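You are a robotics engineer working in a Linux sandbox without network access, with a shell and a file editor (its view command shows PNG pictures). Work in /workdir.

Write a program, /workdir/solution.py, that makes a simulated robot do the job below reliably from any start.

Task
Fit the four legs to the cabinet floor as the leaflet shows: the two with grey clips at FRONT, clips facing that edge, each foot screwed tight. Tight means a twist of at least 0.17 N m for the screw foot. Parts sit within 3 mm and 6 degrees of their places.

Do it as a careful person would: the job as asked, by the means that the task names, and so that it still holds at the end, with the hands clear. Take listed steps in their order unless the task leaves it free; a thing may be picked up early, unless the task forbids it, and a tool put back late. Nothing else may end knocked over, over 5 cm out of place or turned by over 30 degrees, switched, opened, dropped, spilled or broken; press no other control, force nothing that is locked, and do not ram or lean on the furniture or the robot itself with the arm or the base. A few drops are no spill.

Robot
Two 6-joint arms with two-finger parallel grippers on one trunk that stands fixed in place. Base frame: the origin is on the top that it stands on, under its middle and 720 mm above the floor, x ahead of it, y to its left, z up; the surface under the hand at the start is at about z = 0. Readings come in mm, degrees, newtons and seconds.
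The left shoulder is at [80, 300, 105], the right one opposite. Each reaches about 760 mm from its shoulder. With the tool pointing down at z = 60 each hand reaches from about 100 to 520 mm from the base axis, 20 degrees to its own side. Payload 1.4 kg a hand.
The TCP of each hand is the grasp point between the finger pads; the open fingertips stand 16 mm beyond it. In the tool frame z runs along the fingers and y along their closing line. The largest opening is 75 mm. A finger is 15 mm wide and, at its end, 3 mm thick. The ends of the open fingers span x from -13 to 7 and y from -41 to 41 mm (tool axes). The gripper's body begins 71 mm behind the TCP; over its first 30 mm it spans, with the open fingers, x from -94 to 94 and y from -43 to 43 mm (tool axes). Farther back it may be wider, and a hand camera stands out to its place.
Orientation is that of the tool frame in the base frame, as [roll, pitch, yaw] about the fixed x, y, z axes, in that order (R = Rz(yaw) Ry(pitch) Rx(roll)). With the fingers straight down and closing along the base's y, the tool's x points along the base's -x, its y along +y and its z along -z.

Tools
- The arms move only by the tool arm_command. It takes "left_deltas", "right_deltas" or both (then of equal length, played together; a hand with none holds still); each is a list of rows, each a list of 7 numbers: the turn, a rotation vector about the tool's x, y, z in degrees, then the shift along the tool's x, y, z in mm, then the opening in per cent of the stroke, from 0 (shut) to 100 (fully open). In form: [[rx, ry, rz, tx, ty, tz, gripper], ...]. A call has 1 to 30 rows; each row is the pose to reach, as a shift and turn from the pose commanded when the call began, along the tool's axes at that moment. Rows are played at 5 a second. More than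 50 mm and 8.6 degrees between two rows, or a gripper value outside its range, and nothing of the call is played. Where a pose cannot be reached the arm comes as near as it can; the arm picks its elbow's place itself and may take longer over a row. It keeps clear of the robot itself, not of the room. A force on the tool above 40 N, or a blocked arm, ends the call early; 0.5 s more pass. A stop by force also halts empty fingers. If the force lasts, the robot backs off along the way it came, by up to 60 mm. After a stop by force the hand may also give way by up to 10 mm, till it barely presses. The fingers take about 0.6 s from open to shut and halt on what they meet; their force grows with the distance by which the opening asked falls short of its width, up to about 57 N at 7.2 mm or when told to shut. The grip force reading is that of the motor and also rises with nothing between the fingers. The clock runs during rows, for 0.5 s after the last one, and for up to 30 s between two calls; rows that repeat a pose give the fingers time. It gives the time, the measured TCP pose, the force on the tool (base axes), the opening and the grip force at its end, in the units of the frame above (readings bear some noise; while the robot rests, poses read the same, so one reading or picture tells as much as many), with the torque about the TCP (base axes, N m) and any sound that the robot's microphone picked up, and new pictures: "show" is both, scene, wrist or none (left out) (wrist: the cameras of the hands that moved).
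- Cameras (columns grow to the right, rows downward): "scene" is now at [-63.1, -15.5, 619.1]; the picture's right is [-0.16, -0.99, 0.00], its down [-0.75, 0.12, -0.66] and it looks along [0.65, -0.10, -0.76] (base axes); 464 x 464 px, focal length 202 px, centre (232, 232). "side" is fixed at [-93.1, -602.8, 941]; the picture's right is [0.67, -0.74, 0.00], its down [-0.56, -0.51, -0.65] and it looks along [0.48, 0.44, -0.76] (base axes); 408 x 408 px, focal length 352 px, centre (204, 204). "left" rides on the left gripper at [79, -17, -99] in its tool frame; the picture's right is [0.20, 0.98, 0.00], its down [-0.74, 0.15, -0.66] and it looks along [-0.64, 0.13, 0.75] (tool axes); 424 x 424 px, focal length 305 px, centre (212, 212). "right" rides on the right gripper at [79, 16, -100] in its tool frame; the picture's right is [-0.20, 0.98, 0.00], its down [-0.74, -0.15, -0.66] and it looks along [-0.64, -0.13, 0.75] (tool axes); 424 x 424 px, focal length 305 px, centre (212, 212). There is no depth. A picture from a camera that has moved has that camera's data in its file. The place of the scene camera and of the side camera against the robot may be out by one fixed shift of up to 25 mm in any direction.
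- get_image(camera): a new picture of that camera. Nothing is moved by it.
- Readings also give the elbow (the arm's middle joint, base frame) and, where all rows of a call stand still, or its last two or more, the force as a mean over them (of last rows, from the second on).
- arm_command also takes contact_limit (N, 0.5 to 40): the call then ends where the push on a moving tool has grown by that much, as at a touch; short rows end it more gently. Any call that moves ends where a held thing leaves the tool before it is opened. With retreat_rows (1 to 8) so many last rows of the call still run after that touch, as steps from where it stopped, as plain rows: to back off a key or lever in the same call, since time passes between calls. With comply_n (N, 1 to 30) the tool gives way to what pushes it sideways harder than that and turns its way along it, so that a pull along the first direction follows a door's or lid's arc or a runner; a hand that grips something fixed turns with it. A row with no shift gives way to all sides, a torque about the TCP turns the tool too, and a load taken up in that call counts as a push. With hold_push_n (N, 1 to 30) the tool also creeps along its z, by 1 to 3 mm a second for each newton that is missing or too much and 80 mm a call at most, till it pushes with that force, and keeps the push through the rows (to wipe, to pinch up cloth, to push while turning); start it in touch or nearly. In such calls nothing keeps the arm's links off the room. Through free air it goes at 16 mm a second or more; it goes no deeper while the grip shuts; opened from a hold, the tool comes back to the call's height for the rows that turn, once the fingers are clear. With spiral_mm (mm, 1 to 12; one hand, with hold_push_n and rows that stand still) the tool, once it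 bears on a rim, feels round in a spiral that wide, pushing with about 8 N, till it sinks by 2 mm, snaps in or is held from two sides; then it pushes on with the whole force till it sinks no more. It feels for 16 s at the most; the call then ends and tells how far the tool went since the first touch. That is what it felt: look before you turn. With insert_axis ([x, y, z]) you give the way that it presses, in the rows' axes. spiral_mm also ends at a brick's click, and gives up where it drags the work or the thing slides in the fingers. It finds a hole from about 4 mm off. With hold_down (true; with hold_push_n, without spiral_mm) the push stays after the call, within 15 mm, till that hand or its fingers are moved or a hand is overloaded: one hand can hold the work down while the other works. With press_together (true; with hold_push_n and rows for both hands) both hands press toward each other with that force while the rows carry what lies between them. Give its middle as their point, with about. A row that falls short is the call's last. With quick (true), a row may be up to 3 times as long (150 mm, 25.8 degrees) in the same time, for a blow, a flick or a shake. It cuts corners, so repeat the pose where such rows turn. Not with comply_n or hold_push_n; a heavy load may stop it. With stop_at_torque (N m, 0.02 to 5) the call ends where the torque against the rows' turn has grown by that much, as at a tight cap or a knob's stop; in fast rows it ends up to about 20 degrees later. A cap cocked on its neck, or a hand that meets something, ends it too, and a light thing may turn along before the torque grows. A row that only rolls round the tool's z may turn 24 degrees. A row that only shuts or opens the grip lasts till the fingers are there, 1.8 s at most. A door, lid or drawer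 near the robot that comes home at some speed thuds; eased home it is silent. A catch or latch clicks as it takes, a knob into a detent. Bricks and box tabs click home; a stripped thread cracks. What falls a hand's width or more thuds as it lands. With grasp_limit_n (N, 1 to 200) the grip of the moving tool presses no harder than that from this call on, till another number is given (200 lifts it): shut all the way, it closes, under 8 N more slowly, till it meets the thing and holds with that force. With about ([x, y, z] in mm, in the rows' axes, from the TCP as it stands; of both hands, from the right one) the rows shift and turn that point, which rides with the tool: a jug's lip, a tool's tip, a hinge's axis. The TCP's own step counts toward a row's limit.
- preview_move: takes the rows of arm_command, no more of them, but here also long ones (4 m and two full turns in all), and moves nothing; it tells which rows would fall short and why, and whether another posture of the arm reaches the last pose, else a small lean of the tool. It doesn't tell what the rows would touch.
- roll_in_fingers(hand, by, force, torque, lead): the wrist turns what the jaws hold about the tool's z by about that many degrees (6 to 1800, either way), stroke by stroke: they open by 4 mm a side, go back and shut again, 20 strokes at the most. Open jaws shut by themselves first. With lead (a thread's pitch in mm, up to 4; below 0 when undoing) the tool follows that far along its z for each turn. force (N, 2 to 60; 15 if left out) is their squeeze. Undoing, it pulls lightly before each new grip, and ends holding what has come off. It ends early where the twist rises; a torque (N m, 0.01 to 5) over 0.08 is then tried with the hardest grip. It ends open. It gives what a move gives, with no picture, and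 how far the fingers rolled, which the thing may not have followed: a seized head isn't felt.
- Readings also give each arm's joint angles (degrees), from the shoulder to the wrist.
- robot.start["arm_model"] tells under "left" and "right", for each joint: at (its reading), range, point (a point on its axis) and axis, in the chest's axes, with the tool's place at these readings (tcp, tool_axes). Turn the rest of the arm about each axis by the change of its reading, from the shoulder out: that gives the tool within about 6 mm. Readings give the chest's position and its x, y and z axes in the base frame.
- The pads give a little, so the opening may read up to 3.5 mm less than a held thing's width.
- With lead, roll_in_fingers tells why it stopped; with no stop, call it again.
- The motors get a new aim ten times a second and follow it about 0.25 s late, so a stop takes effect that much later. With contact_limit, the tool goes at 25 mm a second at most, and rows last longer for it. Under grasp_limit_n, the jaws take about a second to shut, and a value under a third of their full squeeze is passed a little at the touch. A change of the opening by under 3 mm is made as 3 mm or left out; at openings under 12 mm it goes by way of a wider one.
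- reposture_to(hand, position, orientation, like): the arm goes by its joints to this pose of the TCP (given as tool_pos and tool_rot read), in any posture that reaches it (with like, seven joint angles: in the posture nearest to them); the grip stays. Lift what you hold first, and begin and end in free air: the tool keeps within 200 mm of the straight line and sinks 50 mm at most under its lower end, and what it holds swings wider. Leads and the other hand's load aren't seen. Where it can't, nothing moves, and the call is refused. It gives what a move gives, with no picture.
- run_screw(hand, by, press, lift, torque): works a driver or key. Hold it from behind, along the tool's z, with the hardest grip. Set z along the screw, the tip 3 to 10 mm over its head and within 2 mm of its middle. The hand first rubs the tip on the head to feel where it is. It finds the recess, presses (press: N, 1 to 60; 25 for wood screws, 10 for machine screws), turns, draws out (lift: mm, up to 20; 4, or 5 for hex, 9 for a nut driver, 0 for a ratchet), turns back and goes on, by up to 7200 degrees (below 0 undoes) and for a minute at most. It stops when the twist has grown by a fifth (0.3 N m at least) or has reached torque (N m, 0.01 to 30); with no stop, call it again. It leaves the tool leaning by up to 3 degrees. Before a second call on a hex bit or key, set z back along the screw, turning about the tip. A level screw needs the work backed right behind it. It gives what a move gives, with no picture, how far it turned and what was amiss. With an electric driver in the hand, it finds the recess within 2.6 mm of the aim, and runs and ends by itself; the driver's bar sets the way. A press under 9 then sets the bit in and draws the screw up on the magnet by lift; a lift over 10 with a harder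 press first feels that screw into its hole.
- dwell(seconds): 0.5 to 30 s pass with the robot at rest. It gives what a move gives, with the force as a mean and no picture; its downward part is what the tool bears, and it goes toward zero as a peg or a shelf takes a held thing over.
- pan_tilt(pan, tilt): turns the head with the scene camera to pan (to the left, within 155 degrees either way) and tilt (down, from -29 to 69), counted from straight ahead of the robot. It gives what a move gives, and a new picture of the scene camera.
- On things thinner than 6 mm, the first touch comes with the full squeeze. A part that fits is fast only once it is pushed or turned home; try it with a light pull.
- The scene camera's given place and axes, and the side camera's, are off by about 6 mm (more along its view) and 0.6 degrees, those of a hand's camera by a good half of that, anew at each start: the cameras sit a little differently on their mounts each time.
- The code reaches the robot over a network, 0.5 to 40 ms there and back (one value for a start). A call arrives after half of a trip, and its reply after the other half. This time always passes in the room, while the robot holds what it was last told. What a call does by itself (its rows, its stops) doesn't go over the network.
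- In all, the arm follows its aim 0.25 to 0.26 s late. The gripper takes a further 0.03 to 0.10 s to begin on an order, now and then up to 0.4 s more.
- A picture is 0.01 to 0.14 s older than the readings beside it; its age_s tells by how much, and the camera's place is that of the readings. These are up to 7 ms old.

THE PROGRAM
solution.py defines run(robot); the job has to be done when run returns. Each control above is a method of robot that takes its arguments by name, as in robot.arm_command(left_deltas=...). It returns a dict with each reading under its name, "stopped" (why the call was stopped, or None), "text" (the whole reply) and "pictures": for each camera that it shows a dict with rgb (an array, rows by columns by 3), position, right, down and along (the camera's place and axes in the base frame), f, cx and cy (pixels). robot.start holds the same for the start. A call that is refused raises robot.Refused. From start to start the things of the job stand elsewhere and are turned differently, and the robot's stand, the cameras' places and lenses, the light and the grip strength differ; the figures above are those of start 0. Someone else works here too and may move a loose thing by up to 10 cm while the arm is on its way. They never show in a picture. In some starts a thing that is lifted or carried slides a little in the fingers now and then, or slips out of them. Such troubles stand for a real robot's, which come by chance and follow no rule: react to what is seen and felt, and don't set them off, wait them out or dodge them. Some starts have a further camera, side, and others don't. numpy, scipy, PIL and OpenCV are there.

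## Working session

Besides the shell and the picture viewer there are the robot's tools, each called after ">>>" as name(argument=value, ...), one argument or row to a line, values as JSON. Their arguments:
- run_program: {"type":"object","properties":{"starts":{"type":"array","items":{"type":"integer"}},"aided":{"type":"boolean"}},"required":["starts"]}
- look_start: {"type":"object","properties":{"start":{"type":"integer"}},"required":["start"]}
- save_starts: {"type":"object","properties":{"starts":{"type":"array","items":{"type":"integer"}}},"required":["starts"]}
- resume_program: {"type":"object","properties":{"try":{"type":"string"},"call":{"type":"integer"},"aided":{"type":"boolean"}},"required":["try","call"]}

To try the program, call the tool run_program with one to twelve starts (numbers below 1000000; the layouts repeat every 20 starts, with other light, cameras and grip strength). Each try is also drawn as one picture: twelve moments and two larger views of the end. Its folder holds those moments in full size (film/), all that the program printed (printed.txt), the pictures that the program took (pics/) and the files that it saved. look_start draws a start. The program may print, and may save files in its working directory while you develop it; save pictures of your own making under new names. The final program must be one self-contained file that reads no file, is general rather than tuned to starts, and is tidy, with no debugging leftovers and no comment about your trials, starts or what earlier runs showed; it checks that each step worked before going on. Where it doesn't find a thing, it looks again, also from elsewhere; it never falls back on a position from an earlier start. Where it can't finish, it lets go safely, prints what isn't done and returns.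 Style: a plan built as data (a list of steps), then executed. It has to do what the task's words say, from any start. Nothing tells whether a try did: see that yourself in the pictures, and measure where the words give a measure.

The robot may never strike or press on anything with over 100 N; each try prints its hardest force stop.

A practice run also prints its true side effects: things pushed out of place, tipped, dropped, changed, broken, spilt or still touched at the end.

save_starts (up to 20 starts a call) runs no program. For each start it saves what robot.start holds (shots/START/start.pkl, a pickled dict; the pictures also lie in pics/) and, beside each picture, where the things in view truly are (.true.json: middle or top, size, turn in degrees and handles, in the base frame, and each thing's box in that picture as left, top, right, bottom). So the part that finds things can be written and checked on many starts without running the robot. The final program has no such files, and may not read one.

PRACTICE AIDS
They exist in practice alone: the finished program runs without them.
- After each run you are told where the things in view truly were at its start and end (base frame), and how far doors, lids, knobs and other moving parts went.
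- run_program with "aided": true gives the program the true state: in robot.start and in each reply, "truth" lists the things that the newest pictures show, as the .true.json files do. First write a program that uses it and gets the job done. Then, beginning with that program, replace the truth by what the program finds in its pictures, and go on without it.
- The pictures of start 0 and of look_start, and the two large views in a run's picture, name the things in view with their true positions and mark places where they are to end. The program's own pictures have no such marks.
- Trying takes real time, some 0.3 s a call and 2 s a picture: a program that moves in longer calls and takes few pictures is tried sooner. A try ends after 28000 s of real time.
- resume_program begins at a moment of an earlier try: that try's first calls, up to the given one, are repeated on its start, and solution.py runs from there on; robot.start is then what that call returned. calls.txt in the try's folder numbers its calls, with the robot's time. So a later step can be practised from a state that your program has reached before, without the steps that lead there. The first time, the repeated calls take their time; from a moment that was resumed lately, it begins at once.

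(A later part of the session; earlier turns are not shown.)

```bash
cd /workdir && wc -l src/*.py && cat src/a_geometry.py src/b_vision.py
```

```text
  259 src/a_geometry.py
  371 src/b_vision.py
   85 src/c_arm.py
  269 src/d_motion.py
  154 src/e_grasps.py
  433 src/f_job.py
 1571 total
"""Fits four legs and their screw feet to a cabinet floor, in the order of the leaflet.

Lengths are in mm, angles in degrees, poses are 4 x 4 matrices (or stacks of them). The arms'
readings are some degrees out, so each arm first measures its own errors against the panel with
its hand camera. Every part is then found by fitting its outline to pictures. A part that slips
out of the fingers is searched for and set upright again, in as many grasps as that takes.
"""
from collections import Counter, namedtuple
from dataclasses import dataclass
from itertools import product

import cv2
import numpy as np
from scipy.linalg import block_diag
from scipy.ndimage import map_coordinates
from scipy.optimize import least_squares
from scipy.spatial.transform import Rotation

# ---------------------------------------------------------------------------- poses

X, Y, Z = np.eye(3)


def rotation(vector):
    """The matrix of a rotation vector."""
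    vector = np.radians(vector)
    angle = np.linalg.norm(vector, axis=-1)[..., None, None]
    cross = vector[..., [[0, 2, 1], [2, 0, 0], [1, 0, 0]]] * [[0, -1, 1], [1, 0, -1], [-1, 1, 0]]
    return np.eye(3) + np.sinc(angle / np.pi) * cross + np.sinc(angle / 2 / np.pi) ** 2 / 2 * cross @ cross


def turn_of(frame):
    """The rotation vector of a pose or a matrix."""
    turns = Rotation.from_matrix(frame[..., :3, :3].reshape(-1, 3, 3)).as_rotvec()
    return np.degrees(turns).reshape(*frame.shape[:-2], 3)


def pose(position=(0, 0, 0), axes=np.eye(3)):
    result = np.zeros(np.broadcast_shapes(np.shape(position)[:-1], axes.shape[:-2]) + (4, 4))
    result[..., :3, :3], result[..., :3, 3], result[..., 3, 3] = axes, position, 1
    return result


def turned(angle, axis=Z):
    return pose(axes=rotation(np.multiply.outer(angle, axis)))


def nudge(step):
    """The pose for a rotation vector followed by a shift."""
    return pose(step[..., 3:], rotation(step[..., :3]))


def inverse(frame):
    axes = frame[..., :3, :3].swapaxes(-1, -2)
    return pose(-(axes @ frame[..., :3, 3:])[..., 0], axes)


def step_between(first, second):
    """The turn and shift, in the axes of the first pose, that lead to the second."""
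    change = inverse(first) @ second
    return np.concatenate([turn_of(change), change[..., :3, 3]], -1)


def carry(frame, points):
    """Points given in a frame, in the axes that the frame itself is given in."""
    shift = frame[:3, 3] if frame.ndim == 2 else frame[..., None, :3, 3]
    return np.asarray(points, float) @ frame[..., :3, :3].swapaxes(-1, -2) + shift


def raised(frame, height):
    return pose(np.multiply.outer(height, Z)) @ frame


def drawn_back(frame, distance):
    return frame @ pose(np.multiply.outer(distance, -Z))


def heading_of(vector):
    return np.degrees(np.arctan2(vector[..., 1], vector[..., 0]))


def tilt_of(frame):
    return np.degrees(np.arccos(np.clip(frame[..., 2, 2], -1, 1)))


def wrapped(angle, period=360):
    return (angle + period / 2) % period - period / 2


def hand_pose(position, heading, lean):
    """Fingers down, the camera looking toward heading, the fingertips leaning that way too."""
    return pose(position) @ turned(heading) @ turned(180 - np.asarray(lean), Y)


def length(vectors):
    return np.linalg.norm(vectors, axis=-1)


def unit(vectors):
    return vectors / (length(vectors)[..., None] + 1e-9)


def lattice(*values):
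    """All combinations of the values, one in each row."""
    return np.stack(np.meshgrid(*values, indexing="ij"), -1).reshape(-1, len(values)).astype(float)


# ---------------------------------------------------------------------------- shapes of the kit

BOARD_TOP, PANEL_TOP, SOCKET_TOP = 12.0, 30.0, 51.0
PANEL_HALF = (120.0, 132.0)          # the panel's x runs from its FRONT edge to its back
SOCKETS = {"front left": (-75, 90), "front right": (-75, -90), "rear left": (75, 90), "rear right": (75, -90)}
LEG_LENGTH, PEG_LENGTH, FOOT_LENGTH, HEAD_MIDDLE = 90.0, 18.0, 42.7, 35.5
STEM_LENGTH, PLAIN_STEM, PITCH = 20.0, 8.0, 3.0     # the stem drops PLAIN_STEM deep before its thread bites
KIT = {"clip leg": 2, "plain leg": 2, "foot": 4}

BACKGROUND, DARK, GREY, HIDDEN = range(4)
Mark = namedtuple("Mark", "corners solid outside_brighter")     # a flat polygon on top of a solid
Shape = namedtuple("Shape", "solids marks")


class Solid:
    """A convex piece. Its corners outline it; the box or upright cylinder round them keeps the arms off."""

    def __init__(self, corners, tone=DARK, is_round=False, ripple=0.0):
        self.corners, self.tone, self.is_round, self.ripple = corners, tone, is_round, ripple
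        self.middle = (corners.max(0) + corners.min(0)) / 2
        self.half = (corners.max(0) - corners.min(0)) / 2

    def distance(self, points):
        x, y, z = np.moveaxis(abs(points - self.middle) - self.half, -1, 0)
        if self.is_round:
            x, y = np.hypot(x + self.half[0], y + self.half[1]) - self.half[0], -1e3
        outside = np.sqrt(np.maximum(x, 0) ** 2 + np.maximum(y, 0) ** 2 + np.maximum(z, 0) ** 2)
        return outside + np.minimum(np.maximum(np.maximum(x, y), z), 0)


def ring(radius, z, middle=(0, 0), count=32):
    angle = np.arange(count) * 2 * np.pi / count
    return np.c_[middle[0] + radius * np.cos(angle), middle[1] + radius * np.sin(angle), np.full(count, z)]


def drum(*profile, middle=(0, 0), **looks):
    """A round solid from (radius, height) pairs."""
    return Solid(np.vstack([ring(radius, z, middle) for radius, z in profile]), is_round=True, **looks)


def block(half_x, half_y, zs, middle=(0, 0), **looks):
    return Solid(lattice((-half_x, half_x), (-half_y, half_y), zs) + [*middle, 0], **looks)


def panel_shape():
    solids, marks = [], []
    for x, y in SOCKETS.values():
        for dx, dy in ((26, 0), (-26, 0), (0, 26), (0, -26)):
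            marks.append(Mark(ring(3.4, 33.9, (x + dx, y + dy), 16), len(solids), -1))
        solids.append(drum((32.9, PANEL_TOP), (32.9, 32.4), middle=(x, y)))
        marks.append(Mark(block(13.45, 13.45, [SOCKET_TOP], (x, y)).corners, len(solids), 1))
        solids.append(block(17.1, 17.1, (33, SOCKET_TOP), (x, y)))
    return Shape(solids, marks)


def leg_shape(tube_bottom, *more):
    tube = drum((15.9, tube_bottom), (15.9, LEG_LENGTH))
    shoulder = drum((18.7, PEG_LENGTH), (18.7, 21), (16, 23))
    bore, rim = Mark(ring(11.25, LEG_LENGTH - 0.8), 0, 1), Mark(ring(15.9, LEG_LENGTH), 0, -1)
    return Shape([tube, shoulder, block(13, 13, (0, PEG_LENGTH)), *more], [bore, rim])


def foot_shape():
    head = drum((25.4, 30), (25.4, 41.2), ripple=0.8)
    pad = drum((21.5, 41.2), (21.5, FOOT_LENGTH))
    cone, collar = drum((16, 23.5), (24, 30)), drum((15, STEM_LENGTH), (15, 23.5))
    stem = drum((8.5, 0), (10, 2), (10, STEM_LENGTH), ripple=0.3)
    rims = [Mark(ring(25.4, 41.2), 0, -1), Mark(ring(21.5, FOOT_LENGTH), 1, -1)]
    return Shape([head, pad, cone, collar, stem], rims)


SHAPES = {
    "panel": panel_shape(),
    "plain leg": leg_shape(23),
    "clip leg": leg_shape(52, drum((15.9, 23), (15.9, 37)), drum((18.6, 37), (18.6, 52), tone=GREY),
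                          block(1.9, 19.7, (32, 57.5), (-26.1, 0), tone=GREY)),
    "foot": foot_shape(),
}


def panel_border():
    """Points on the edge of the panel's top, and for each the way out of the panel."""
    points, outward = [], []
    for axis, side in product((0, 1), (-1, 1)):
        for along in np.arange(6 - PANEL_HALF[1 - axis], PANEL_HALF[1 - axis], 6):
            points.append(np.roll([side * PANEL_HALF[axis], along], axis))
            outward.append(np.roll([side, 0], axis))
    return np.c_[points, np.full(len(points), PANEL_TOP)], np.c_[outward, np.zeros(len(points))]


BORDER, BORDER_OUT = panel_border()


@dataclass(eq=False)
class Part:
    """A part's z runs up its axis from the end of its peg or stem; a clip faces along -x."""
    kind: str
    pose: np.ndarray

    @property
    def solids(self):
        return SHAPES[self.kind].solids

    @property
    def corners(self):
        return np.vstack([solid.corners for solid in self.solids])

    @property
    def core(self):
        """The middle of its bulk, in its own frame."""
        return Z * {"panel": PANEL_TOP, "foot": 29.0}.get(self.kind, LEG_LENGTH / 2)

    @property
    def place(self):
        return carry(self.pose, self.core)


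# ---------------------------------------------------------------------------- shape of the gripper

STROKE = 75.0
# The corners of a finger that outline it for the hand camera: tool x, depth from the pad, tool z.
FINGER_OUTLINE = np.array([(-51.6, 2.33, -38.0), (-6.13, -0.24, 13.37), (6.85, 0.47, 15.89),
                           (6.85, 2.52, 15.89), (7.06, 7.44, -12.59), (7.22, 19.64, -42.0)])
FINGER_EDGES = [(0, 1, np.linspace(0.1, 0.93, 14)), (1, 2, np.linspace(0.2, 0.8, 4)),
                (3, 4, np.linspace(0.15, 0.85, 6)), (4, 5, np.linspace(0.1, 0.9, 12))]
FINGER_SECTIONS = [lattice((-7, 7), (0, 3), [16]), lattice((-28, 7), (0, 8), [-12]),
                   lattice((-70, 14), (0, 32), [-70])]
GRIPPER_BODY = lattice((-50, 22), (-90, 90), (-90, -61))
# Rows of balls that fill a finger: tool z, radius, first and last tool x, how many.
FINGER_ROWS = [(14.5, 1.5, -5.5, 5.5, 3), (7, 2.3, -11.5, 4.7, 3), (-2, 3.1, -17, 4, 4), (-12, 4, -24, 3, 4),
               (-24, 7, -33, 1, 4), (-40, 11, -45, -2, 4), (-60, 17, -80, -2, 4)]
# Balls round the gripper's rail and motor, with some room to spare: tool x, y, z and radius.
BODY_BALLS = np.vstack([lattice((-80, -56, -32, -6), (-34, 0, 34), [-84], [20]),
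                        lattice([-44], [0], (-112, -140), [40])])


def finger_solids(width):
    return [(np.vstack(FINGER_SECTIONS[i:i + 2]) + Y * width / 2) * [1, side, 1]
            for side in (-1, 1) for i in (0, 1)]


def finger_edges(width):
    """Points on the outlines of both fingers, with the way the outline runs at each."""
    points = np.array([FINGER_OUTLINE[a] * (1 - t) + FINGER_OUTLINE[b] * t
                       for a, b, spread in FINGER_EDGES for t in spread]) + Y * width / 2
    ways = np.array([FINGER_OUTLINE[b] - FINGER_OUTLINE[a] for a, b, spread in FINGER_EDGES for _ in spread])
    return np.vstack([points, points * [1, -1, 1]]), np.vstack([ways, ways * [-1, 1, -1]])


def finger_balls(width):
    return np.array([(x, side * (width / 2 + radius), z, radius) for side in (-1, 1)
                     for z, radius, first, last, count in FINGER_ROWS for x in np.linspace(first, last, count)])
# ---------------------------------------------------------------------------- pictures

SHADE, BLUE = 0, 1     # channels: black plastic is darkest in one, white and grey stand out in the other
Edges = namedtuple("Edges", "points normals signs channels slack")
Fit = namedtuple("Fit", "pose support count")


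class View:
    """A picture with the pose of its camera and, for a hand camera, of the gripper in it."""

    def __init__(self, picture, camera=None, tool=None, width=None, white=None):
        self.rgb = picture["rgb"].astype(np.float32)
        self.focal = picture["f"]
        self.centre = np.array([picture["cx"], picture["cy"]]) - 0.5
        self.size = np.array(self.rgb.shape[1::-1])
        self.camera = camera_pose(picture) if camera is None else camera
        self.to_camera = inverse(self.camera)
        gain = 200 / max(np.percentile(self.rgb[..., 1], 95), 60)
        self.channels = [cv2.GaussianBlur(self.rgb @ np.float32(mix) * gain, (0, 0), 0.6)
                         for mix in ((0.4, 0.7, -0.1), (0, 0.2, 0.8))]
        self.white = white
        self.body = self.mask([] if tool is None else [carry(tool, GRIPPER_BODY)])
        fingers = [] if tool is None else [carry(tool, solid) for solid in finger_solids(width)]
        self.gripper = self.body | self.mask(fingers)

    def local(self, points):
        return carry(self.to_camera, points)

    def pixels(self, local):
        return self.centre + self.focal * local[..., :2] / np.maximum(local[..., 2:], 1)

    def project(self, points):
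        return self.pixels(self.local(points))

    def scale(self, points):
        """Pixels to the mm at these points."""
        return self.focal / np.maximum(self.local(points)[..., 2], 40)

    def inside(self, pixels, margin=5):
        return ((pixels > margin) & (pixels < self.size - 1 - margin)).all(-1)

    def lookup(self, image, pixels):
        index = np.clip(np.rint(pixels), 0, self.size - 1).astype(int)
        return image[index[..., 1], index[..., 0]]

    def sees(self, points):
        local = self.local(points)
        pixels = self.pixels(local)
        return (local[..., 2] > 40) & self.inside(pixels) & ~self.lookup(self.gripper, pixels)

    def paint(self, image, corners, value):
        local = self.local(corners)
        if local[:, 2].min() > 15:
            fill(image, self.pixels(local), value)

    def mask(self, solids, margin=3):
        image = np.zeros(self.rgb.shape[:2], np.uint8)
        for corners in solids:
            self.paint(image, corners, 1)
        return cv2.dilate(image, np.ones((2 * margin + 1,) * 2, np.uint8)) > 0

    def evidence(self, known):
        """Near 1 on black plastic that nothing known explains, less on grey, -1 on wood, green and white."""
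        colour = cv2.GaussianBlur(self.rgb, (0, 0), 0.8) / np.float32(self.white)
        light = colour.mean(-1)
        blueness = (colour[..., 2] - colour[..., 1]) / (light + 0.1)
        neutral = (blueness + 0.17 - 0.11 * light) / 0.035
        value = np.clip(np.minimum(neutral, np.interp(light, (0.28, 0.4, 0.62, 0.78), (1, 0.4, 0.3, -1))), -1, 1)
        explained = self.mask([carry(part.pose, solid.corners) for part in known for solid in part.solids], 2)
        return np.where(explained | self.gripper, 0, value).astype(np.float32)

    def find_edges(self, pixels, normals, signs, channels, reach):
        """Offset along each normal of the likeliest edge, and a weight for its contrast."""
        steps = np.arange(-reach - 1.5, reach + 1.51, 0.5)
        spots = (pixels[:, None, None] + steps[:, None, None] * normals[:, None, None]
                 + np.array([-1, 0, 1])[:, None] * (normals[:, ::-1] * [1, -1])[:, None, None])
        profile = np.zeros(spots.shape[:2])
        for index, image in enumerate(self.channels):
            chosen = spots[channels == index]
            profile[channels == index] = map_coordinates(
                image, [chosen[..., 1], chosen[..., 0]], order=1, mode="nearest").mean(-1)
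        slope = profile[:, 2:] - profile[:, :-2]
        slope = np.where(signs[:, None] == 0, abs(slope), slope * signs[:, None])
        before, at, after, steps = slope[:, :-2], slope[:, 1:-1], slope[:, 2:], steps[2:-2]
        score = at * (at >= before) * (at >= after) * np.exp(-0.6 * (steps / reach) ** 2)
        best = np.arange(len(pixels)), score.argmax(1)
< truncated lines 354-373 >
...els(local)
    first = cv2.convexHull(pixels.astype(np.float32), returnPoints=False)[:, 0]
    second = np.roll(first, -1)
    sides = pixels[second] - pixels[first]
    ends = np.r_[0, np.cumsum(length(sides) + 1e-6)]
    spots = np.arange(spacing / 2, ends[-1], spacing)
    side = np.searchsorted(ends, spots) - 1
    share = ((spots - ends[side]) / np.diff(ends)[side])[:, None]
    near, far = (1 - share) / local[first[side], 2:], share / local[second[side], 2:]
    points = (corners[first[side]] * near + corners[second[side]] * far) / (near + far)
    normals = unit(sides[side, ::-1] * [1, -1])
    normals *= np.sign(((pixels[first[side]] - pixels.mean(0)) * normals).sum(1))[:, None]
    return points, normals


class Sketch:
    """Which solid each pixel of a view should show if a part lay at a given pose among the others."""

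    def __init__(self, view, part, frame, others, held):
        self.view, self.part, self.frame = view, part, frame
        placed = [(frame, solid) for solid in part.solids]
        placed += [(other.pose, solid) for other in others if other is not part for solid in other.solids]
        self.tones = np.array([solid.tone for _, solid in placed] + [HIDDEN, BACKGROUND])
        self.nothing, own = len(placed) + 1, len(part.solids)
        self.owner = np.full(view.rgb.shape[:2], self.nothing, np.uint8)
        depths = [solid.distance(carry(inverse(at), view.camera[:3, 3])) for at, solid in placed]
        for index in np.argsort(depths)[::-1]:
            view.paint(self.owner, carry(placed[index][0], placed[index][1].corners), int(index))
        self.owner[view.body | (view.gripper & ((self.owner >= own) | (not held)))] = len(placed)

    def owners(self, points, normals, *distances):
        pixels = self.view.project(points)
        return [self.view.lookup(self.owner, pixels + distance * normals) for distance in distances]

    def stretches(self):
        """Stretches of edge: points, normals, which of them show, the step's sign, its channel, ripple."""
        view, frame, tones = self.view, self.frame, self.tones
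        for index, solid in enumerate(self.part.solids):
            points, normals = outline(view, carry(frame, solid.corners))
            inner, outer, beyond = self.owners(points, normals, -1.5, 2, 4.5)
            free = (inner == index) & (tones[outer] == tones[beyond])
            steps = {DARK: ((BACKGROUND, 1, SHADE), (GREY, 1, BLUE)),
                     GREY: ((BACKGROUND, 0, BLUE), (DARK, -1, BLUE))}[solid.tone]
            for tone, sign, channel in steps:
                yield points, normals, free & (tones[outer] == tone), sign, channel, solid.ripple
        for mark in SHAPES[self.part.kind].marks:
            corners = carry(frame, mark.corners)
            lit = mark.outside_brighter > 0 or tilt_of(frame) < 30
            if lit and unit(view.camera[:3, 3] - corners[0]) @ frame[:3, 2] > 0.2:
                points, normals = outline(view, corners)
                inner, outer = self.owners(points, normals, -2, 1.5)
                shown = (inner == mark.solid) & (outer == mark.solid)
                yield points, normals, shown, mark.outside_brighter, SHADE, self.part.solids[mark.solid].ripple
        if self.part.kind == "panel":
            points, outward = carry(frame, BORDER), BORDER_OUT @ frame[:3, :3].T
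            pixels = view.project(points)
            normals = unit(view.project(points + np.cross(outward, frame[:3, 2])) - pixels)[:, ::-1] * [1, -1]
            normals *= np.sign(((view.project(points + outward) - pixels) * normals).sum(1))[:, None]
            free = (np.array(self.owners(points, normals, -5, 0, 5)) == self.nothing).all(0)
            yield points, normals, free & (view.local(points)[:, 2] > 30), -1, BLUE, 0

    def edges(self):
        """The part's edges that should show as a step in brightness."""
        found = []
        for points, normals, shown, sign, channel, ripple in self.stretches():
            shown = shown & self.view.inside(self.view.project(points))
            found.append((points[shown], normals[shown], np.full(shown.sum(), sign),
                          np.full(shown.sum(), channel), 1 + ripple * self.view.scale(points[shown])))
        return Edges(*[np.concatenate(column) for column in zip(*found)])


def rough_step(view, edges, pivot, spread):
    """The small move about pivot that puts an outline best on the steps in the picture."""
    chosen = np.flatnonzero(edges.signs != 0)
    chosen = chosen[::max(1, len(chosen) // 120)]
    if len(chosen) < 12:
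        return np.zeros(6)
    points, normals = carry(inverse(pivot), edges.points[chosen]), edges.normals[chosen]
    random = np.random.default_rng(0)
    steps = random.normal(size=(2500, 6)) * spread * 1.3
    for gap, scatter in ((6, 0.3), (4, 0.15), (3, 0.07), (2, 0)):
        pixels = view.pixels(carry(view.to_camera @ pivot @ nudge(steps), points))
        blurred = np.dstack([cv2.GaussianBlur(image, (0, 0), gap / 2) for image in view.channels])
        contrast = view.lookup(blurred, pixels + gap * normals) - view.lookup(blurred, pixels - gap * normals)
        contrast = contrast[:, np.arange(len(chosen)), edges.channels[chosen]] * edges.signs[chosen]
        seen = view.inside(pixels) & ~view.lookup(view.body, pixels)
        score = (np.tanh(contrast / 40) * seen).mean(1) - 0.004 * ((steps / spread) ** 2).sum(1)
        best = steps[np.argsort(-score)[:30]]
        steps = np.vstack([best, np.repeat(best, 30, 0) + random.normal(size=(900, 6)) * spread * scatter])
    return best[0]


def edge_misses(sketch, pivot, step, shift, reach):
    """For each edge point: how far off it is found, its weight and slack, and its slopes by step and by shift."""
    view, edges = sketch.view, sketch.edges()
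    pixels = view.project(edges.points)
    offset, weight = view.find_edges(pixels + shift, edges.normals, edges.signs, edges.channels, reach)
    moves = pivot @ nudge(step + np.eye(6) * 0.01) @ inverse(pivot @ nudge(step))
    slopes = ((view.project(carry(moves, edges.points)) - pixels) * edges.normals).sum(-1).T / 0.01
    return offset, weight, edges.slack, slopes, edges.normals


def fit_part(views, part, others, spread, pivot=None, held=False, search=False):
    """Fits a part's pose to its edges. spread: how far it may have turned and shifted about pivot.

    As the camera's poses never quite agree, each of several pictures may shift a little too.
    """
    pivot = pose(part.place) if pivot is None else pivot
    relative = inverse(pivot) @ part.pose
    spreads = np.r_[spread, np.full(2 * len(views), 0.35 if len(views) > 1 else 0.001)]
    starts = [(np.zeros(6), (3, 3, 2.5)), (np.zeros(6), (7, 5, 3, 2.5, 2.5))]
    if search:
        edges = Sketch(views[0], part, part.pose, others, held).edges()
        starts.append((rough_step(views[0], edges, pivot, spreads[:6]), (7, 5, 3, 2.5, 2.5)))
    fits = [Fit(part.pose, 0.0, 0)]
    for step, reaches in starts:
        values = np.r_[step, np.zeros(2 * len(views))]
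        for reach in reaches:
            frame = pivot @ nudge(values[:6]) @ relative
            *columns, normals = zip(*[edge_misses(Sketch(view, part, frame, others, held), pivot, values[:6], shift, reach)
                                      for view, shift in zip(views, values[6:].reshape(-1, 2))])
            offset, weight, slack, slopes = map(np.concatenate, columns)
            slopes, change = np.c_[slopes, block_diag(*normals)], np.zeros(len(values))
            for _ in range(5):
                miss = (offset - slopes @ change) / slack
                trust = weight / slack ** 2 / (1 + (miss * 4 / reach) ** 2)
                change = np.linalg.solve(slopes.T @ (slopes * trust[:, None]) + np.diag(spreads ** -2),
                                         slopes.T @ (offset * trust) - values / spreads ** 2)
            values = values + change
        if len(miss) >= 20:
            support = np.mean((abs(miss) < 1) * np.minimum(2 * weight, 1))
            fits.append(Fit(pivot @ nudge(values[:6]) @ relative, support, len(miss)))
    return best_fit(fits)


def best_fit(fits):
    return max(fits, key=lambda fit: fit.support * fit.count ** 0.25)


def fit_mount(views, mount):
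    """The camera's place on the gripper, from the open fingers' outlines; also the root of its information."""
    spread, step = np.array([0.2, 0.2, 0.2, 2.2, 2.2, 4.0]), np.zeros(6)
    points, ways = finger_edges(STROKE)
    for reach in (22, 18, 14, 10, 7, 5, 3, 3):
        information, pull = np.diag(spread ** -2), -step / spread ** 2
        to_camera = inverse(mount @ nudge(step))
        shifted = inverse(mount @ nudge(step + np.eye(6) * 0.01))
        for view in views:
            pixels = view.pixels(carry(to_camera, points))
            normals = unit(view.pixels(carry(to_camera, points + 0.01 * ways)) - pixels)[:, ::-1] * [1, -1]
            offset, weight = view.find_edges(pixels, normals, np.ones(len(pixels)),
                                             np.full(len(pixels), SHADE), reach)
            weight *= view.inside(pixels) / (1 + (offset * 4 / reach) ** 2) * 6 / len(views)
            slopes = ((view.pixels(carry(shifted, points)) - pixels) * normals).sum(-1).T / 0.01
            information = information + slopes.T @ (slopes * weight[:, None])
            pull = pull + slopes.T @ (offset * weight)
        step = step + np.linalg.solve(information, pull)
    return mount @ nudge(step), np.linalg.cholesky(information).T


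# ---------------------------------------------------------------------------- searching


def find_panel(view):
    """The panel in a picture from afar: a white rectangle with four black sockets. Returns pose, score."""
    cell, reach = 3.0, 62
    xs, ys = np.arange(-100, 850, cell), np.arange(-650, 650, cell)
    pixels = view.project(lattice(xs, ys, [34])).reshape(len(xs), len(ys), 2).astype(np.float32)
    plan = cv2.remap(view.channels[BLUE], pixels[..., 0], pixels[..., 1], cv2.INTER_LINEAR, borderValue=90)
    offsets = np.arange(-reach, reach + 1) * cell
    patch = lattice(offsets, offsets, [0]).reshape(len(offsets), len(offsets), 3)
    best = (-1.0, None)
    for heading in np.arange(-90, 90, 3.0):
        local = abs(carry(turned(-heading), patch)[..., :2])
        template = np.where((local < PANEL_HALF).all(-1), 1.0, 0.4)
        template[length(local - SOCKETS["rear left"]) < 33] = 0
        mask = (local < np.add(PANEL_HALF, 15)).all(-1)
        template = ((template - template[mask].mean()) * mask).astype(np.float32)
        mask = mask.astype(np.float32)
        total, squares = (cv2.matchTemplate(image, mask, cv2.TM_CCORR) for image in (plan, plan ** 2))
        scatter = np.sqrt(np.maximum(squares - total ** 2 / mask.sum(), 100 * mask.sum()))
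        score = cv2.matchTemplate(plan, template, cv2.TM_CCORR) / scatter / np.linalg.norm(template)
        _, peak, _, (column, row) = cv2.minMaxLoc(score)
        if peak > best[0]:
            best = peak, pose((xs[row + reach], ys[column + reach], 0)) @ turned(heading)
    return best[1], best[0]


def panel_colours(view, panel, xs, ys):
    """The colours that a view shows on a patch of the panel's top."""
    points = carry(panel.pose, lattice(xs, ys, [PANEL_TOP]))
    return view.lookup(view.rgb, view.project(points[view.sees(points)]))


def ink_near_edge(views, panel, side):
    """How much print shows between the two sockets along one of the panel's long edges."""
    amounts = []
    for view in views:
        light = panel_colours(view, panel, side * np.arange(85, 115), np.arange(-32, 33)).sum(-1)
        if len(light) > 1500:
            amounts.append(1 - np.percentile(light, 4) / np.median(light))
    return np.median(amounts) if amounts else 0.0


def find_spots(views, known, middle, count):
    """Points near middle where the views agree on a part-sized patch of plastic that nothing known explains."""
    offsets = np.arange(-280, 281, 7)
    points = lattice(middle[0] + offsets, middle[1] + offsets, np.arange(10, 100, 9))
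    total, sightings = np.zeros(len(points)), np.zeros(len(points))
    for view in views:
        evidence, scale = view.evidence(known), view.scale(middle)
        patches = (cv2.GaussianBlur(evidence, (0, 0), 7 * scale)
                   - np.maximum(cv2.GaussianBlur(evidence, (0, 0), 45 * scale), 0))
        seen = view.sees(points)
        total[seen] += view.lookup(patches, view.project(points[seen]))
        sightings += seen
    score, spots = total / (sightings + 1) * (sightings > 1), []
    while len(spots) < count and score.max() > 0.15:
        spots.append(points[score.argmax()])
        score[length((points - spots[-1]) * [1, 1, 0.5]) < 40] = 0
    return spots


def covered(views, evidence, part, frames):
    """For each pose, the area of plastic that the part's silhouette covers, less that of other things."""
    total = np.zeros(len(frames))
    for view, values in zip(views, evidence):
        pixels = [view.project(carry(frames, solid.corners)) for solid in part.solids]
        every = np.concatenate(pixels, 1)
        lows = np.clip(every.min(1), 0, view.size).astype(int)
        highs = np.clip(every.max(1) + 2, 0, view.size).astype(int)
        area = view.scale(part.place) ** -2
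        for index, (low, high) in enumerate(zip(lows, highs)):
            window = values[low[1]:high[1], low[0]:high[0]]
            if window.size:
                silhouette = np.zeros(window.shape, np.float32)
                for corners in pixels:
                    fill(silhouette, corners[index] - low, 1)
                total[index] += (silhouette * window).sum() * area
    return total


def match_silhouette(views, known, part, starts, spread, chains):
    """Poses that cover the plastic well, best first, each climbed to from one of the best starts."""
    evidence = [view.evidence(known) for view in views]
    random = np.random.default_rng(0)
    frames = starts[np.argsort(-covered(views, evidence, part, starts))[:chains]]
    for share in np.geomspace(1, 0.1, 10):
        steps = random.normal(size=(20, 1, 6)) * spread * share
        steps[0] = 0
        pivots = pose(carry(frames, [part.core])[:, 0])
        trials = pivots @ nudge(steps) @ inverse(pivots) @ frames
        scores = covered(views, evidence, part, trials.reshape(-1, 4, 4)).reshape(trials.shape[:2])
        frames = trials[scores.argmax(0), np.arange(len(frames))]
    return frames[np.argsort(-scores.max(0))]


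def filled_share(views, part, others):
    """How much of the part's silhouette shows plastic, in the view where that is least."""
    shares = []
    for view in views:
        values = view.evidence([other for other in others if other is not part])
        values = values[view.mask([carry(part.pose, solid.corners) for solid in part.solids], 0)]
        if np.count_nonzero(values) > 150:
            shares.append(np.mean(values[values != 0] > 0))
    return min(shares, default=0.0)
```

```bash
cd /workdir && cat src/c_arm.py src/d_motion.py
```

```text
# ---------------------------------------------------------------------------- kinematics

JOINTS = [0, 1, 3, 4, 5, 6]      # the readings list a seventh joint that this arm lacks
ERROR_SPREAD = np.array([3.0] * 6 + [0.6, 0.6, 2.0, 20.0, 20.0, 5.0])    # joint zeros, then the base
NO_ERRORS = np.zeros(12)


def read_pose(reading, hand):
    roll, pitch, yaw = reading[hand + "_tool_rot"]
    return pose(reading[hand + "_tool_pos"]) @ turned(yaw, Z) @ turned(pitch, Y) @ turned(roll, X)


class Linkage:
    """An arm's kinematics, with the errors that lie between its readings and the true poses."""

    def __init__(self, start, hand):
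        model = start["arm_model"][hand]
        chest = pose(start["chest position"], np.array(start["chest axes"]).T)
        self.hand = hand
        self.rest = np.array(model["at"])[JOINTS]
        self.low, self.high = np.array(model["range"])[JOINTS].T
        self.points = carry(chest, np.array(model["point"])[JOINTS])
        self.axes = unit(np.array(model["axis"])[JOINTS] @ chest[:3, :3].T)
        self.tool = chest @ pose(model["tcp"], rotation(turn_of(np.array(model["tool_axes"]).T)))
        self.errors = NO_ERRORS
        self.mount = inverse(read_pose(start, hand)) @ camera_pose(start["pictures"][hand])

    @property
    def base(self):
        return self.points[0] + self.errors[9:]

    def angles(self, reading):
        return np.array(reading[self.hand + "_joint angles"])[JOINTS]

    def forward(self, angles, errors=None):
        """The tool's pose, and the axis and a point of each joint."""
        errors = self.errors if errors is None else errors
        turns = rotation((angles + errors[:6] - self.rest)[..., None] * self.axes)
        joints = pose(self.points - (turns @ self.points[..., None])[..., 0], turns)
        links = [pose(self.points[0]) @ nudge(errors[6:]) @ pose(-self.points[0])]
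        for index in range(6):
            links.append(links[-1] @ joints[..., index, :, :])
        links = np.stack(links[1:], -3)
        axes = (links[..., :3, :3] @ self.axes[..., None])[..., 0]
        points = (links[..., :3, :3] @ self.points[..., None])[..., 0] + links[..., :3, 3]
        return links[..., -1, :, :] @ self.tool, axes, points

    def true_pose(self, reading, errors=None):
        angles = self.angles(reading)
        bent, straight = self.forward(angles, errors)[0], self.forward(angles, NO_ERRORS)[0]
        return bent @ inverse(straight) @ read_pose(reading, self.hand)

    def solve(self, targets):
        """Joint readings for true poses, and how far they stay from the limits (below 0: out of reach)."""
        goals = targets.reshape(-1, 4, 4)
        angles = np.tile(self.rest, (len(goals), 1))
        swing = heading_of(carry(goals, [(-44, 0, -166)])[:, 0] - self.base)
        angles[:, 0] += wrapped(swing - heading_of(self.tool[:3, 3] - self.points[0])) * self.axes[0, 2]
        angles[:, 5] += wrapped(heading_of(goals[:, :3, 1]) - heading_of(self.tool[:3, 1]) - swing) * self.axes[5, 2]
        active = np.arange(len(goals))
        for _ in range(20):
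            frames, axes, points = self.forward(angles[active])
            turn = np.degrees(np.cross(frames[:, :3, :3], goals[active, :3, :3], axis=1).sum(-1) / 2)
            miss = np.c_[turn * 3, goals[active, :3, 3] - frames[:, :3, 3]]
            slopes = np.concatenate([axes * 3, np.radians(np.cross(axes, frames[:, None, :3, 3] - points))], -1)
            change = np.linalg.solve(slopes @ slopes.swapaxes(1, 2) + 0.02 * np.eye(6), slopes @ miss[..., None])
            change = change[..., 0] * 25 / np.maximum(abs(change).max(1), 25)
            angles[active] = np.clip(angles[active] + change, self.low - 40, self.high + 40)
            active = active[length(miss) > 0.05]
            if not len(active):
                break
        room = np.minimum(angles - self.low, self.high - angles).min(1)
        room[abs(self.forward(angles)[0] - goals).max((1, 2)) > 0.2] = -99
        return angles.reshape(*targets.shape[:-2], 6), room.reshape(targets.shape[:-2])

    def calibrate(self, sightings, mount, root):
        """Fits the errors and the camera's mount to sightings: (reading, true camera pose). Returns the misses."""
        def misses(values):
            seen = [step_between(self.true_pose(reading, values[:12]) @ mount @ nudge(values[12:]), camera)
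                    / [0.12, 0.12, 0.12, 0.6, 0.6, 0.6] for reading, camera in sightings]
            return np.concatenate(seen + [values[:12] / ERROR_SPREAD, root @ values[12:]])

        result = least_squares(misses, np.r_[self.errors, np.zeros(6)], loss="soft_l1", f_scale=2)
        self.errors, self.mount = result.x[:12], mount @ nudge(result.x[12:])
        return np.sqrt(np.mean(result.fun[:6 * len(sightings)].reshape(-1, 6) ** 2, axis=1))


# ---------------------------------------------------------------------------- the work area

AMPLE = 20.0          # more clearance than this counts for no more
SAFE_HEIGHT = 125.0   # above any part that may stand or lie where it isn't known to


class Mishap(Exception):
    """A step went wrong in a way that another attempt may mend."""


class Bench:
    """What is known of the work area: the panel on its board, the parts, and what the arms must keep off."""

    def __init__(self):
        self.panel = None
        self.board = np.eye(4)       # under the panel, its x away from the robot
        self.holders = []            # places on the board
        self.parts = []              # legs and feet whose places are known
        self.seated = {}             # those in their places, by (kind, socket)
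        self.astray = True           # whether some part's place is not known

    @property
    def known(self):
        return [self.panel, *self.parts]

    def seat(self, kind, socket):
        """Where a part comes to rest when it is put in; a foot then has yet to be screwed down."""
        height = SOCKET_TOP - PEG_LENGTH + (LEG_LENGTH - PLAIN_STEM) * (kind == "foot")
        return self.panel.pose @ pose((*SOCKETS[socket], height))

    def move_panel(self, frame):
        """Seated parts go with the panel, and the board does too where the move is more than their play."""
        change = frame @ inverse(self.panel.pose)
        far = length(frame[:3, 3] - self.panel.pose[:3, 3]) > 15
        for part in self.known if far else [self.panel, *self.seated.values()]:
            part.pose = change @ part.pose
        if far:
            self.board = change @ self.board

    def floors(self):
        """The flat tops that things can lie on, as (pose, solid)."""
        ys = [0] + [y for _, y in self.holders]
        low, high = min(ys) - 30, max(ys) + 30
        return [(np.eye(4), block(2000, 2000, (-200, 0))),
                (self.board, block(PANEL_HALF[0] + 13, (high - low) / 2, (-200, BOARD_TOP), (0, (high + low) / 2))),
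                (self.board, block(PANEL_HALF[0] + 13, PANEL_HALF[1] + 13, (-200, 24))),
                (self.panel.pose, block(*PANEL_HALF, (-200, PANEL_TOP)))]

    def ground(self, points):
        """The height of the floor under these points."""
        below = points * [1, 1, 0] - Z
        return np.max([(solid.distance(carry(inverse(frame), below)) < 0) * solid.corners[:, 2].max()
                       for frame, solid in self.floors()], axis=0)

    def things(self):
        holders = [(self.board, block(20, 20, (0, 26), place)) for place in self.holders]
        return holders + [(part.pose, solid) for part in self.known for solid in part.solids]

    def obstacles(self):
        """Floors and things, and a leaning wall behind the board for the leaflet and whatever else is there."""
        depth = max([180] + [carry(inverse(self.board), part.place)[0] + 45 for part in self.parts])
        wall = self.board @ pose((depth, 0, 0)) @ turned(19, Y), block(500, 2000, (-500, 1000), (500, 0))
        unknown = [(np.eye(4), block(2000, 2000, (-200, SAFE_HEIGHT)))] * self.astray
        return self.floors() + self.things() + [wall] + unknown


def clearance(centres, radii, obstacles, ample=AMPLE):
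    """The least gap between each set of balls and the obstacles."""
    flat, radii = centres.reshape(-1, 3), np.broadcast_to(radii, centres.shape[:-1]).ravel()
    gaps, bottoms = np.full(len(flat), ample), flat[:, 2] - radii - ample
    for frame, solid in obstacles:
        near = np.flatnonzero(bottoms < carry(frame, solid.corners)[:, 2].max())
        gaps[near] = np.minimum(gaps[near], solid.distance(carry(inverse(frame), flat[near])) - radii[near])
    return gaps.reshape(centres.shape[:-1]).min(-1)


# ---------------------------------------------------------------------------- moving

ROWS_PER_CALL, ROW_TURN, TRAVEL_PACE = 20, 6.0, 25.0
Load = namedtuple("Load", "part hold width")     # hold: the part's pose in the tool frame


class Arm:
    """One arm with its gripper and camera. All poses that it takes and gives are true ones."""

    def __init__(self, robot, hand, bench):
        self.robot, self.hand, self.bench = robot, hand, bench
        self.link = Linkage(robot.start, hand)
        self.reading, self.aim = robot.start, read_pose(robot.start, hand)
        self.opening, self.load, self.white, self.other = STROKE, None, None, None

    @property
    def pose(self):
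        return self.link.true_pose(self.reading)

    @property
    def angles(self):
        return self.link.angles(self.reading)

    @property
    def width(self):
        return self.reading[self.hand + "_width"]

    @property
    def twist(self):
        """The torque that resists a clockwise turn."""
        return self.reading[self.hand + "_moment"][2]

    def radial(self, point):
        return heading_of(point - self.link.base)

    # -- planning

    def balls(self, angles, width, load=None):
        """Centres and radii of balls that fill the hand, its load, the wrist and the forearm."""
        tool, _, joints = self.link.forward(angles)
        hand = [finger_balls(width), BODY_BALLS, [(*self.link.mount[:3, 3], 24)]]
        if load:
            corners = carry(load.hold, load.part.corners[::3])
            hand.append(np.c_[corners, np.ones(len(corners))])
        hand = np.vstack(hand)
        forearm = [joints[..., 3:4, :] * (1 - t) + joints[..., 2:3, :] * t for t in (0.2, 0.4, 0.6)]
        centres = np.concatenate([carry(tool, hand[:, :3]), joints[..., 3:, :], *forearm], -2)
        return centres, np.r_[hand[:, 3], 48, 48, 42, 45, 45, 45]

    def obstacles(self):
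        """Those of the bench, and the robot's trunk, shoulders and other arm."""
        feet = [pose(arm.link.base * [1, 1, 0]) for arm in (self, self.other)]
        centres, radii = self.other.balls(self.other.angles, STROKE)
        robot = [((feet[0] + feet[1]) / 2, block(100, 230, (0, 700), (-100, 0))),
                 (np.eye(4), Solid(np.vstack([centres - radii[:, None], centres + radii[:, None]])))]
        for foot in feet:
            robot += [(foot, drum((58, 0), (58, 160), middle=(-10, 0))), (foot, block(50, 100, (0, 12), (-20, 0)))]
        return self.bench.obstacles() + robot

    def ease(self, targets, width, load=None):
        """For each pose the lesser of its clearance and its distance from the joints' limits."""
        ease = np.full(targets.shape[:-2], -99.0)
        downward = targets[..., 2, 2] < -0.5
        if downward.any():
            angles, room = self.link.solve(targets[downward])
            reached = room > 3
            if reached.any():
                gaps = clearance(*self.balls(angles[reached], width, load), self.obstacles())
                room[reached] = np.minimum(room[reached], gaps + 3)
            ease[downward] = room - 3
        return ease

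    def stepped(self, waypoints, pace, turn):
        """Joint angles along straight lines between the waypoints, so many mm and degrees apart at most."""
        fine = np.vstack([np.linspace(a, b, 40) for a, b in zip(waypoints, waypoints[1:])])
        tools = self.link.forward(fine)[0]
        steps = step_between(tools[:-1], tools[1:])
        way = np.r_[0, np.cumsum(np.maximum(length(steps[:, :3]) / turn, length(steps[:, 3:]) / pace) + 1e-6)]
        marks = np.linspace(0, way[-1], int(way[-1]) + 2)[1:]
        return np.stack([np.interp(marks, way, column) for column in fine.T], -1)

    def route(self, goal):
        """Waypoints to the goal's joint angles: up as far as it takes to pass well clear, over and down."""
        ends = np.array([self.angles, goal])
        lifted = self.link.solve(raised(self.link.forward(ends)[0][:, None], np.array([0, 30, 60, 100, 150])))[0]
        lifted = np.clip(lifted, self.link.low + 4, self.link.high - 4)
        obstacles, options = self.obstacles(), []
        least = min(3, clearance(*self.balls(ends, self.width, self.load), obstacles).min() - 2)
        for up, down in product(*lifted):
            waypoints = [ends[0], up, down, goal]
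            gaps = clearance(*self.balls(self.stepped(waypoints, 8, 3), self.width, self.load), obstacles)
            if gaps.min() >= least:
                options.append((np.sum((AMPLE - gaps) ** 2) / 30 + len(gaps), waypoints))
        if not options:
            raise Mishap(f"the {self.hand} arm has no clear way")
        return min(options, key=lambda option: option[0])[1]

    # -- acting

    def send(self, aims, show="none", **options):
        """Plays poses as the robot reads them. Returns why it stopped early, if it did."""
        rows = [[*map(float, step), self.opening / STROKE * 100] for step in step_between(self.aim, aims)]
        self.reading = self.robot.arm_command(**{self.hand + "_deltas": rows}, show=show, **options)
        stopped = self.reading["stopped"]
        self.aim = read_pose(self.reading, self.hand) if stopped else aims[-1]
        if self.load:
            part = self.load.part
            part.pose = self.pose @ self.load.hold
            if self.width < self.load.width - 8:
                self.load, self.bench.astray = None, True
                raise Mishap(f"the {part.kind} slipped out of the {self.hand} hand")
        return stopped

    def follow(self, angles, in_touch=False, rest=1, show="none", **options):
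        """Goes through joint angles, a row for each. In free air the arm's present sag is carried along."""
        if not in_touch:
            self.aim = read_pose(self.reading, self.hand)
        aims = self.link.forward(np.vstack([angles] + [angles[-1:]] * rest), NO_ERRORS)[0]
        *first, last = np.array_split(aims, -(-len(aims) // ROWS_PER_CALL))
        for chunk in first:
            stopped = self.send(chunk, **options)
            if stopped:
                return stopped
        return self.send(last, show, **options)

    def reach(self, targets):
        angles, room = self.link.solve(targets)
        if room.min() < 0:
            raise Mishap(f"the {self.hand} arm cannot reach so far")
        return angles

    def glide(self, target, pace=15.0, **options):
        """Goes straight to a pose. Returns why it stopped early, if it did."""
        start = self.pose
        step = step_between(start, target)
        count = int(max(length(step[:3]) / ROW_TURN, length(step[3:]) / pace)) + 1
        return self.follow(self.reach(start @ nudge(np.linspace(0, step, count + 1)[1:])), **options)

    def settle(self, target, **options):
        """Takes out what the soft joints have left of the way to a pose."""
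        if length(step_between(self.pose, target)) > 0.8:
            self.glide(target, **options)

    def travel(self, target, show="none"):
        stopped = self.follow(self.stepped(self.route(self.reach(target)), TRAVEL_PACE, ROW_TURN), show=show)
        if stopped or length(step_between(self.pose, target)) > 15:
            raise Mishap(f"the {self.hand} arm stopped short: {stopped}")

    def grip(self, opening):
        self.opening = min(opening, STROKE)
        self.send(self.aim[None])

    def let_go(self, opening=STROKE):
        """Stops pressing, then opens."""
        self.glide(self.pose, in_touch=True, rest=0)
        self.load = None
        self.grip(opening)

    def park(self):
        side = np.sign(self.link.base[1])
        home = hand_pose((*(self.link.base[:2] + [205, 20 * side]), 240), 5 * side, 30)
        if length(step_between(self.pose, home)) > 15:
            self.travel(home)

    # -- looking

    def view(self, reading=None):
        if reading is None:
            if self.hand not in self.reading["pictures"]:
                self.reading = {**self.reading, "pictures": self.robot.get_image(camera=self.hand)["pictures"]}
            reading = self.reading
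        tool = self.link.true_pose(reading)
        return View(reading["pictures"][self.hand], tool @ self.link.mount, tool,
                    reading[self.hand + "_width"], self.white)

    def look_at(self, point, swing, lean, distance):
        """A view of a point from as near as can be to the given side, lean of the hand and distance."""
        changes = lattice(np.arange(-6, 7), np.arange(-4, 7), np.arange(-1, 7))
        swings, leans, distances = (changes * [15, 6, 25] + [swing, lean, distance]).T
        tools = hand_pose((0, 0, 0), self.radial(point) + swings, leans)
        cameras = tools @ self.link.mount
        sights = cameras[:, :3, :3] @ unit(np.array([0, -0.25, 1]))
        tools[:, :3, 3] = point - sights * distances[:, None] - cameras[:, :3, 3]
        rays = point - sights[:, None] * np.arange(55, 200, 12)[:, None]
        hidden = 1 - np.maximum(clearance(rays, 0, self.bench.things()), 0) / AMPLE
        cost = length(changes) + 4 * hidden
        cost[self.ease(tools, self.width, self.load) < 6] = np.inf
        if cost.min() == np.inf:
            raise Mishap(f"the {self.hand} arm has no place to look from")
        self.travel(tools[cost.argmin()], show="wrist")
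        return self.view()
```

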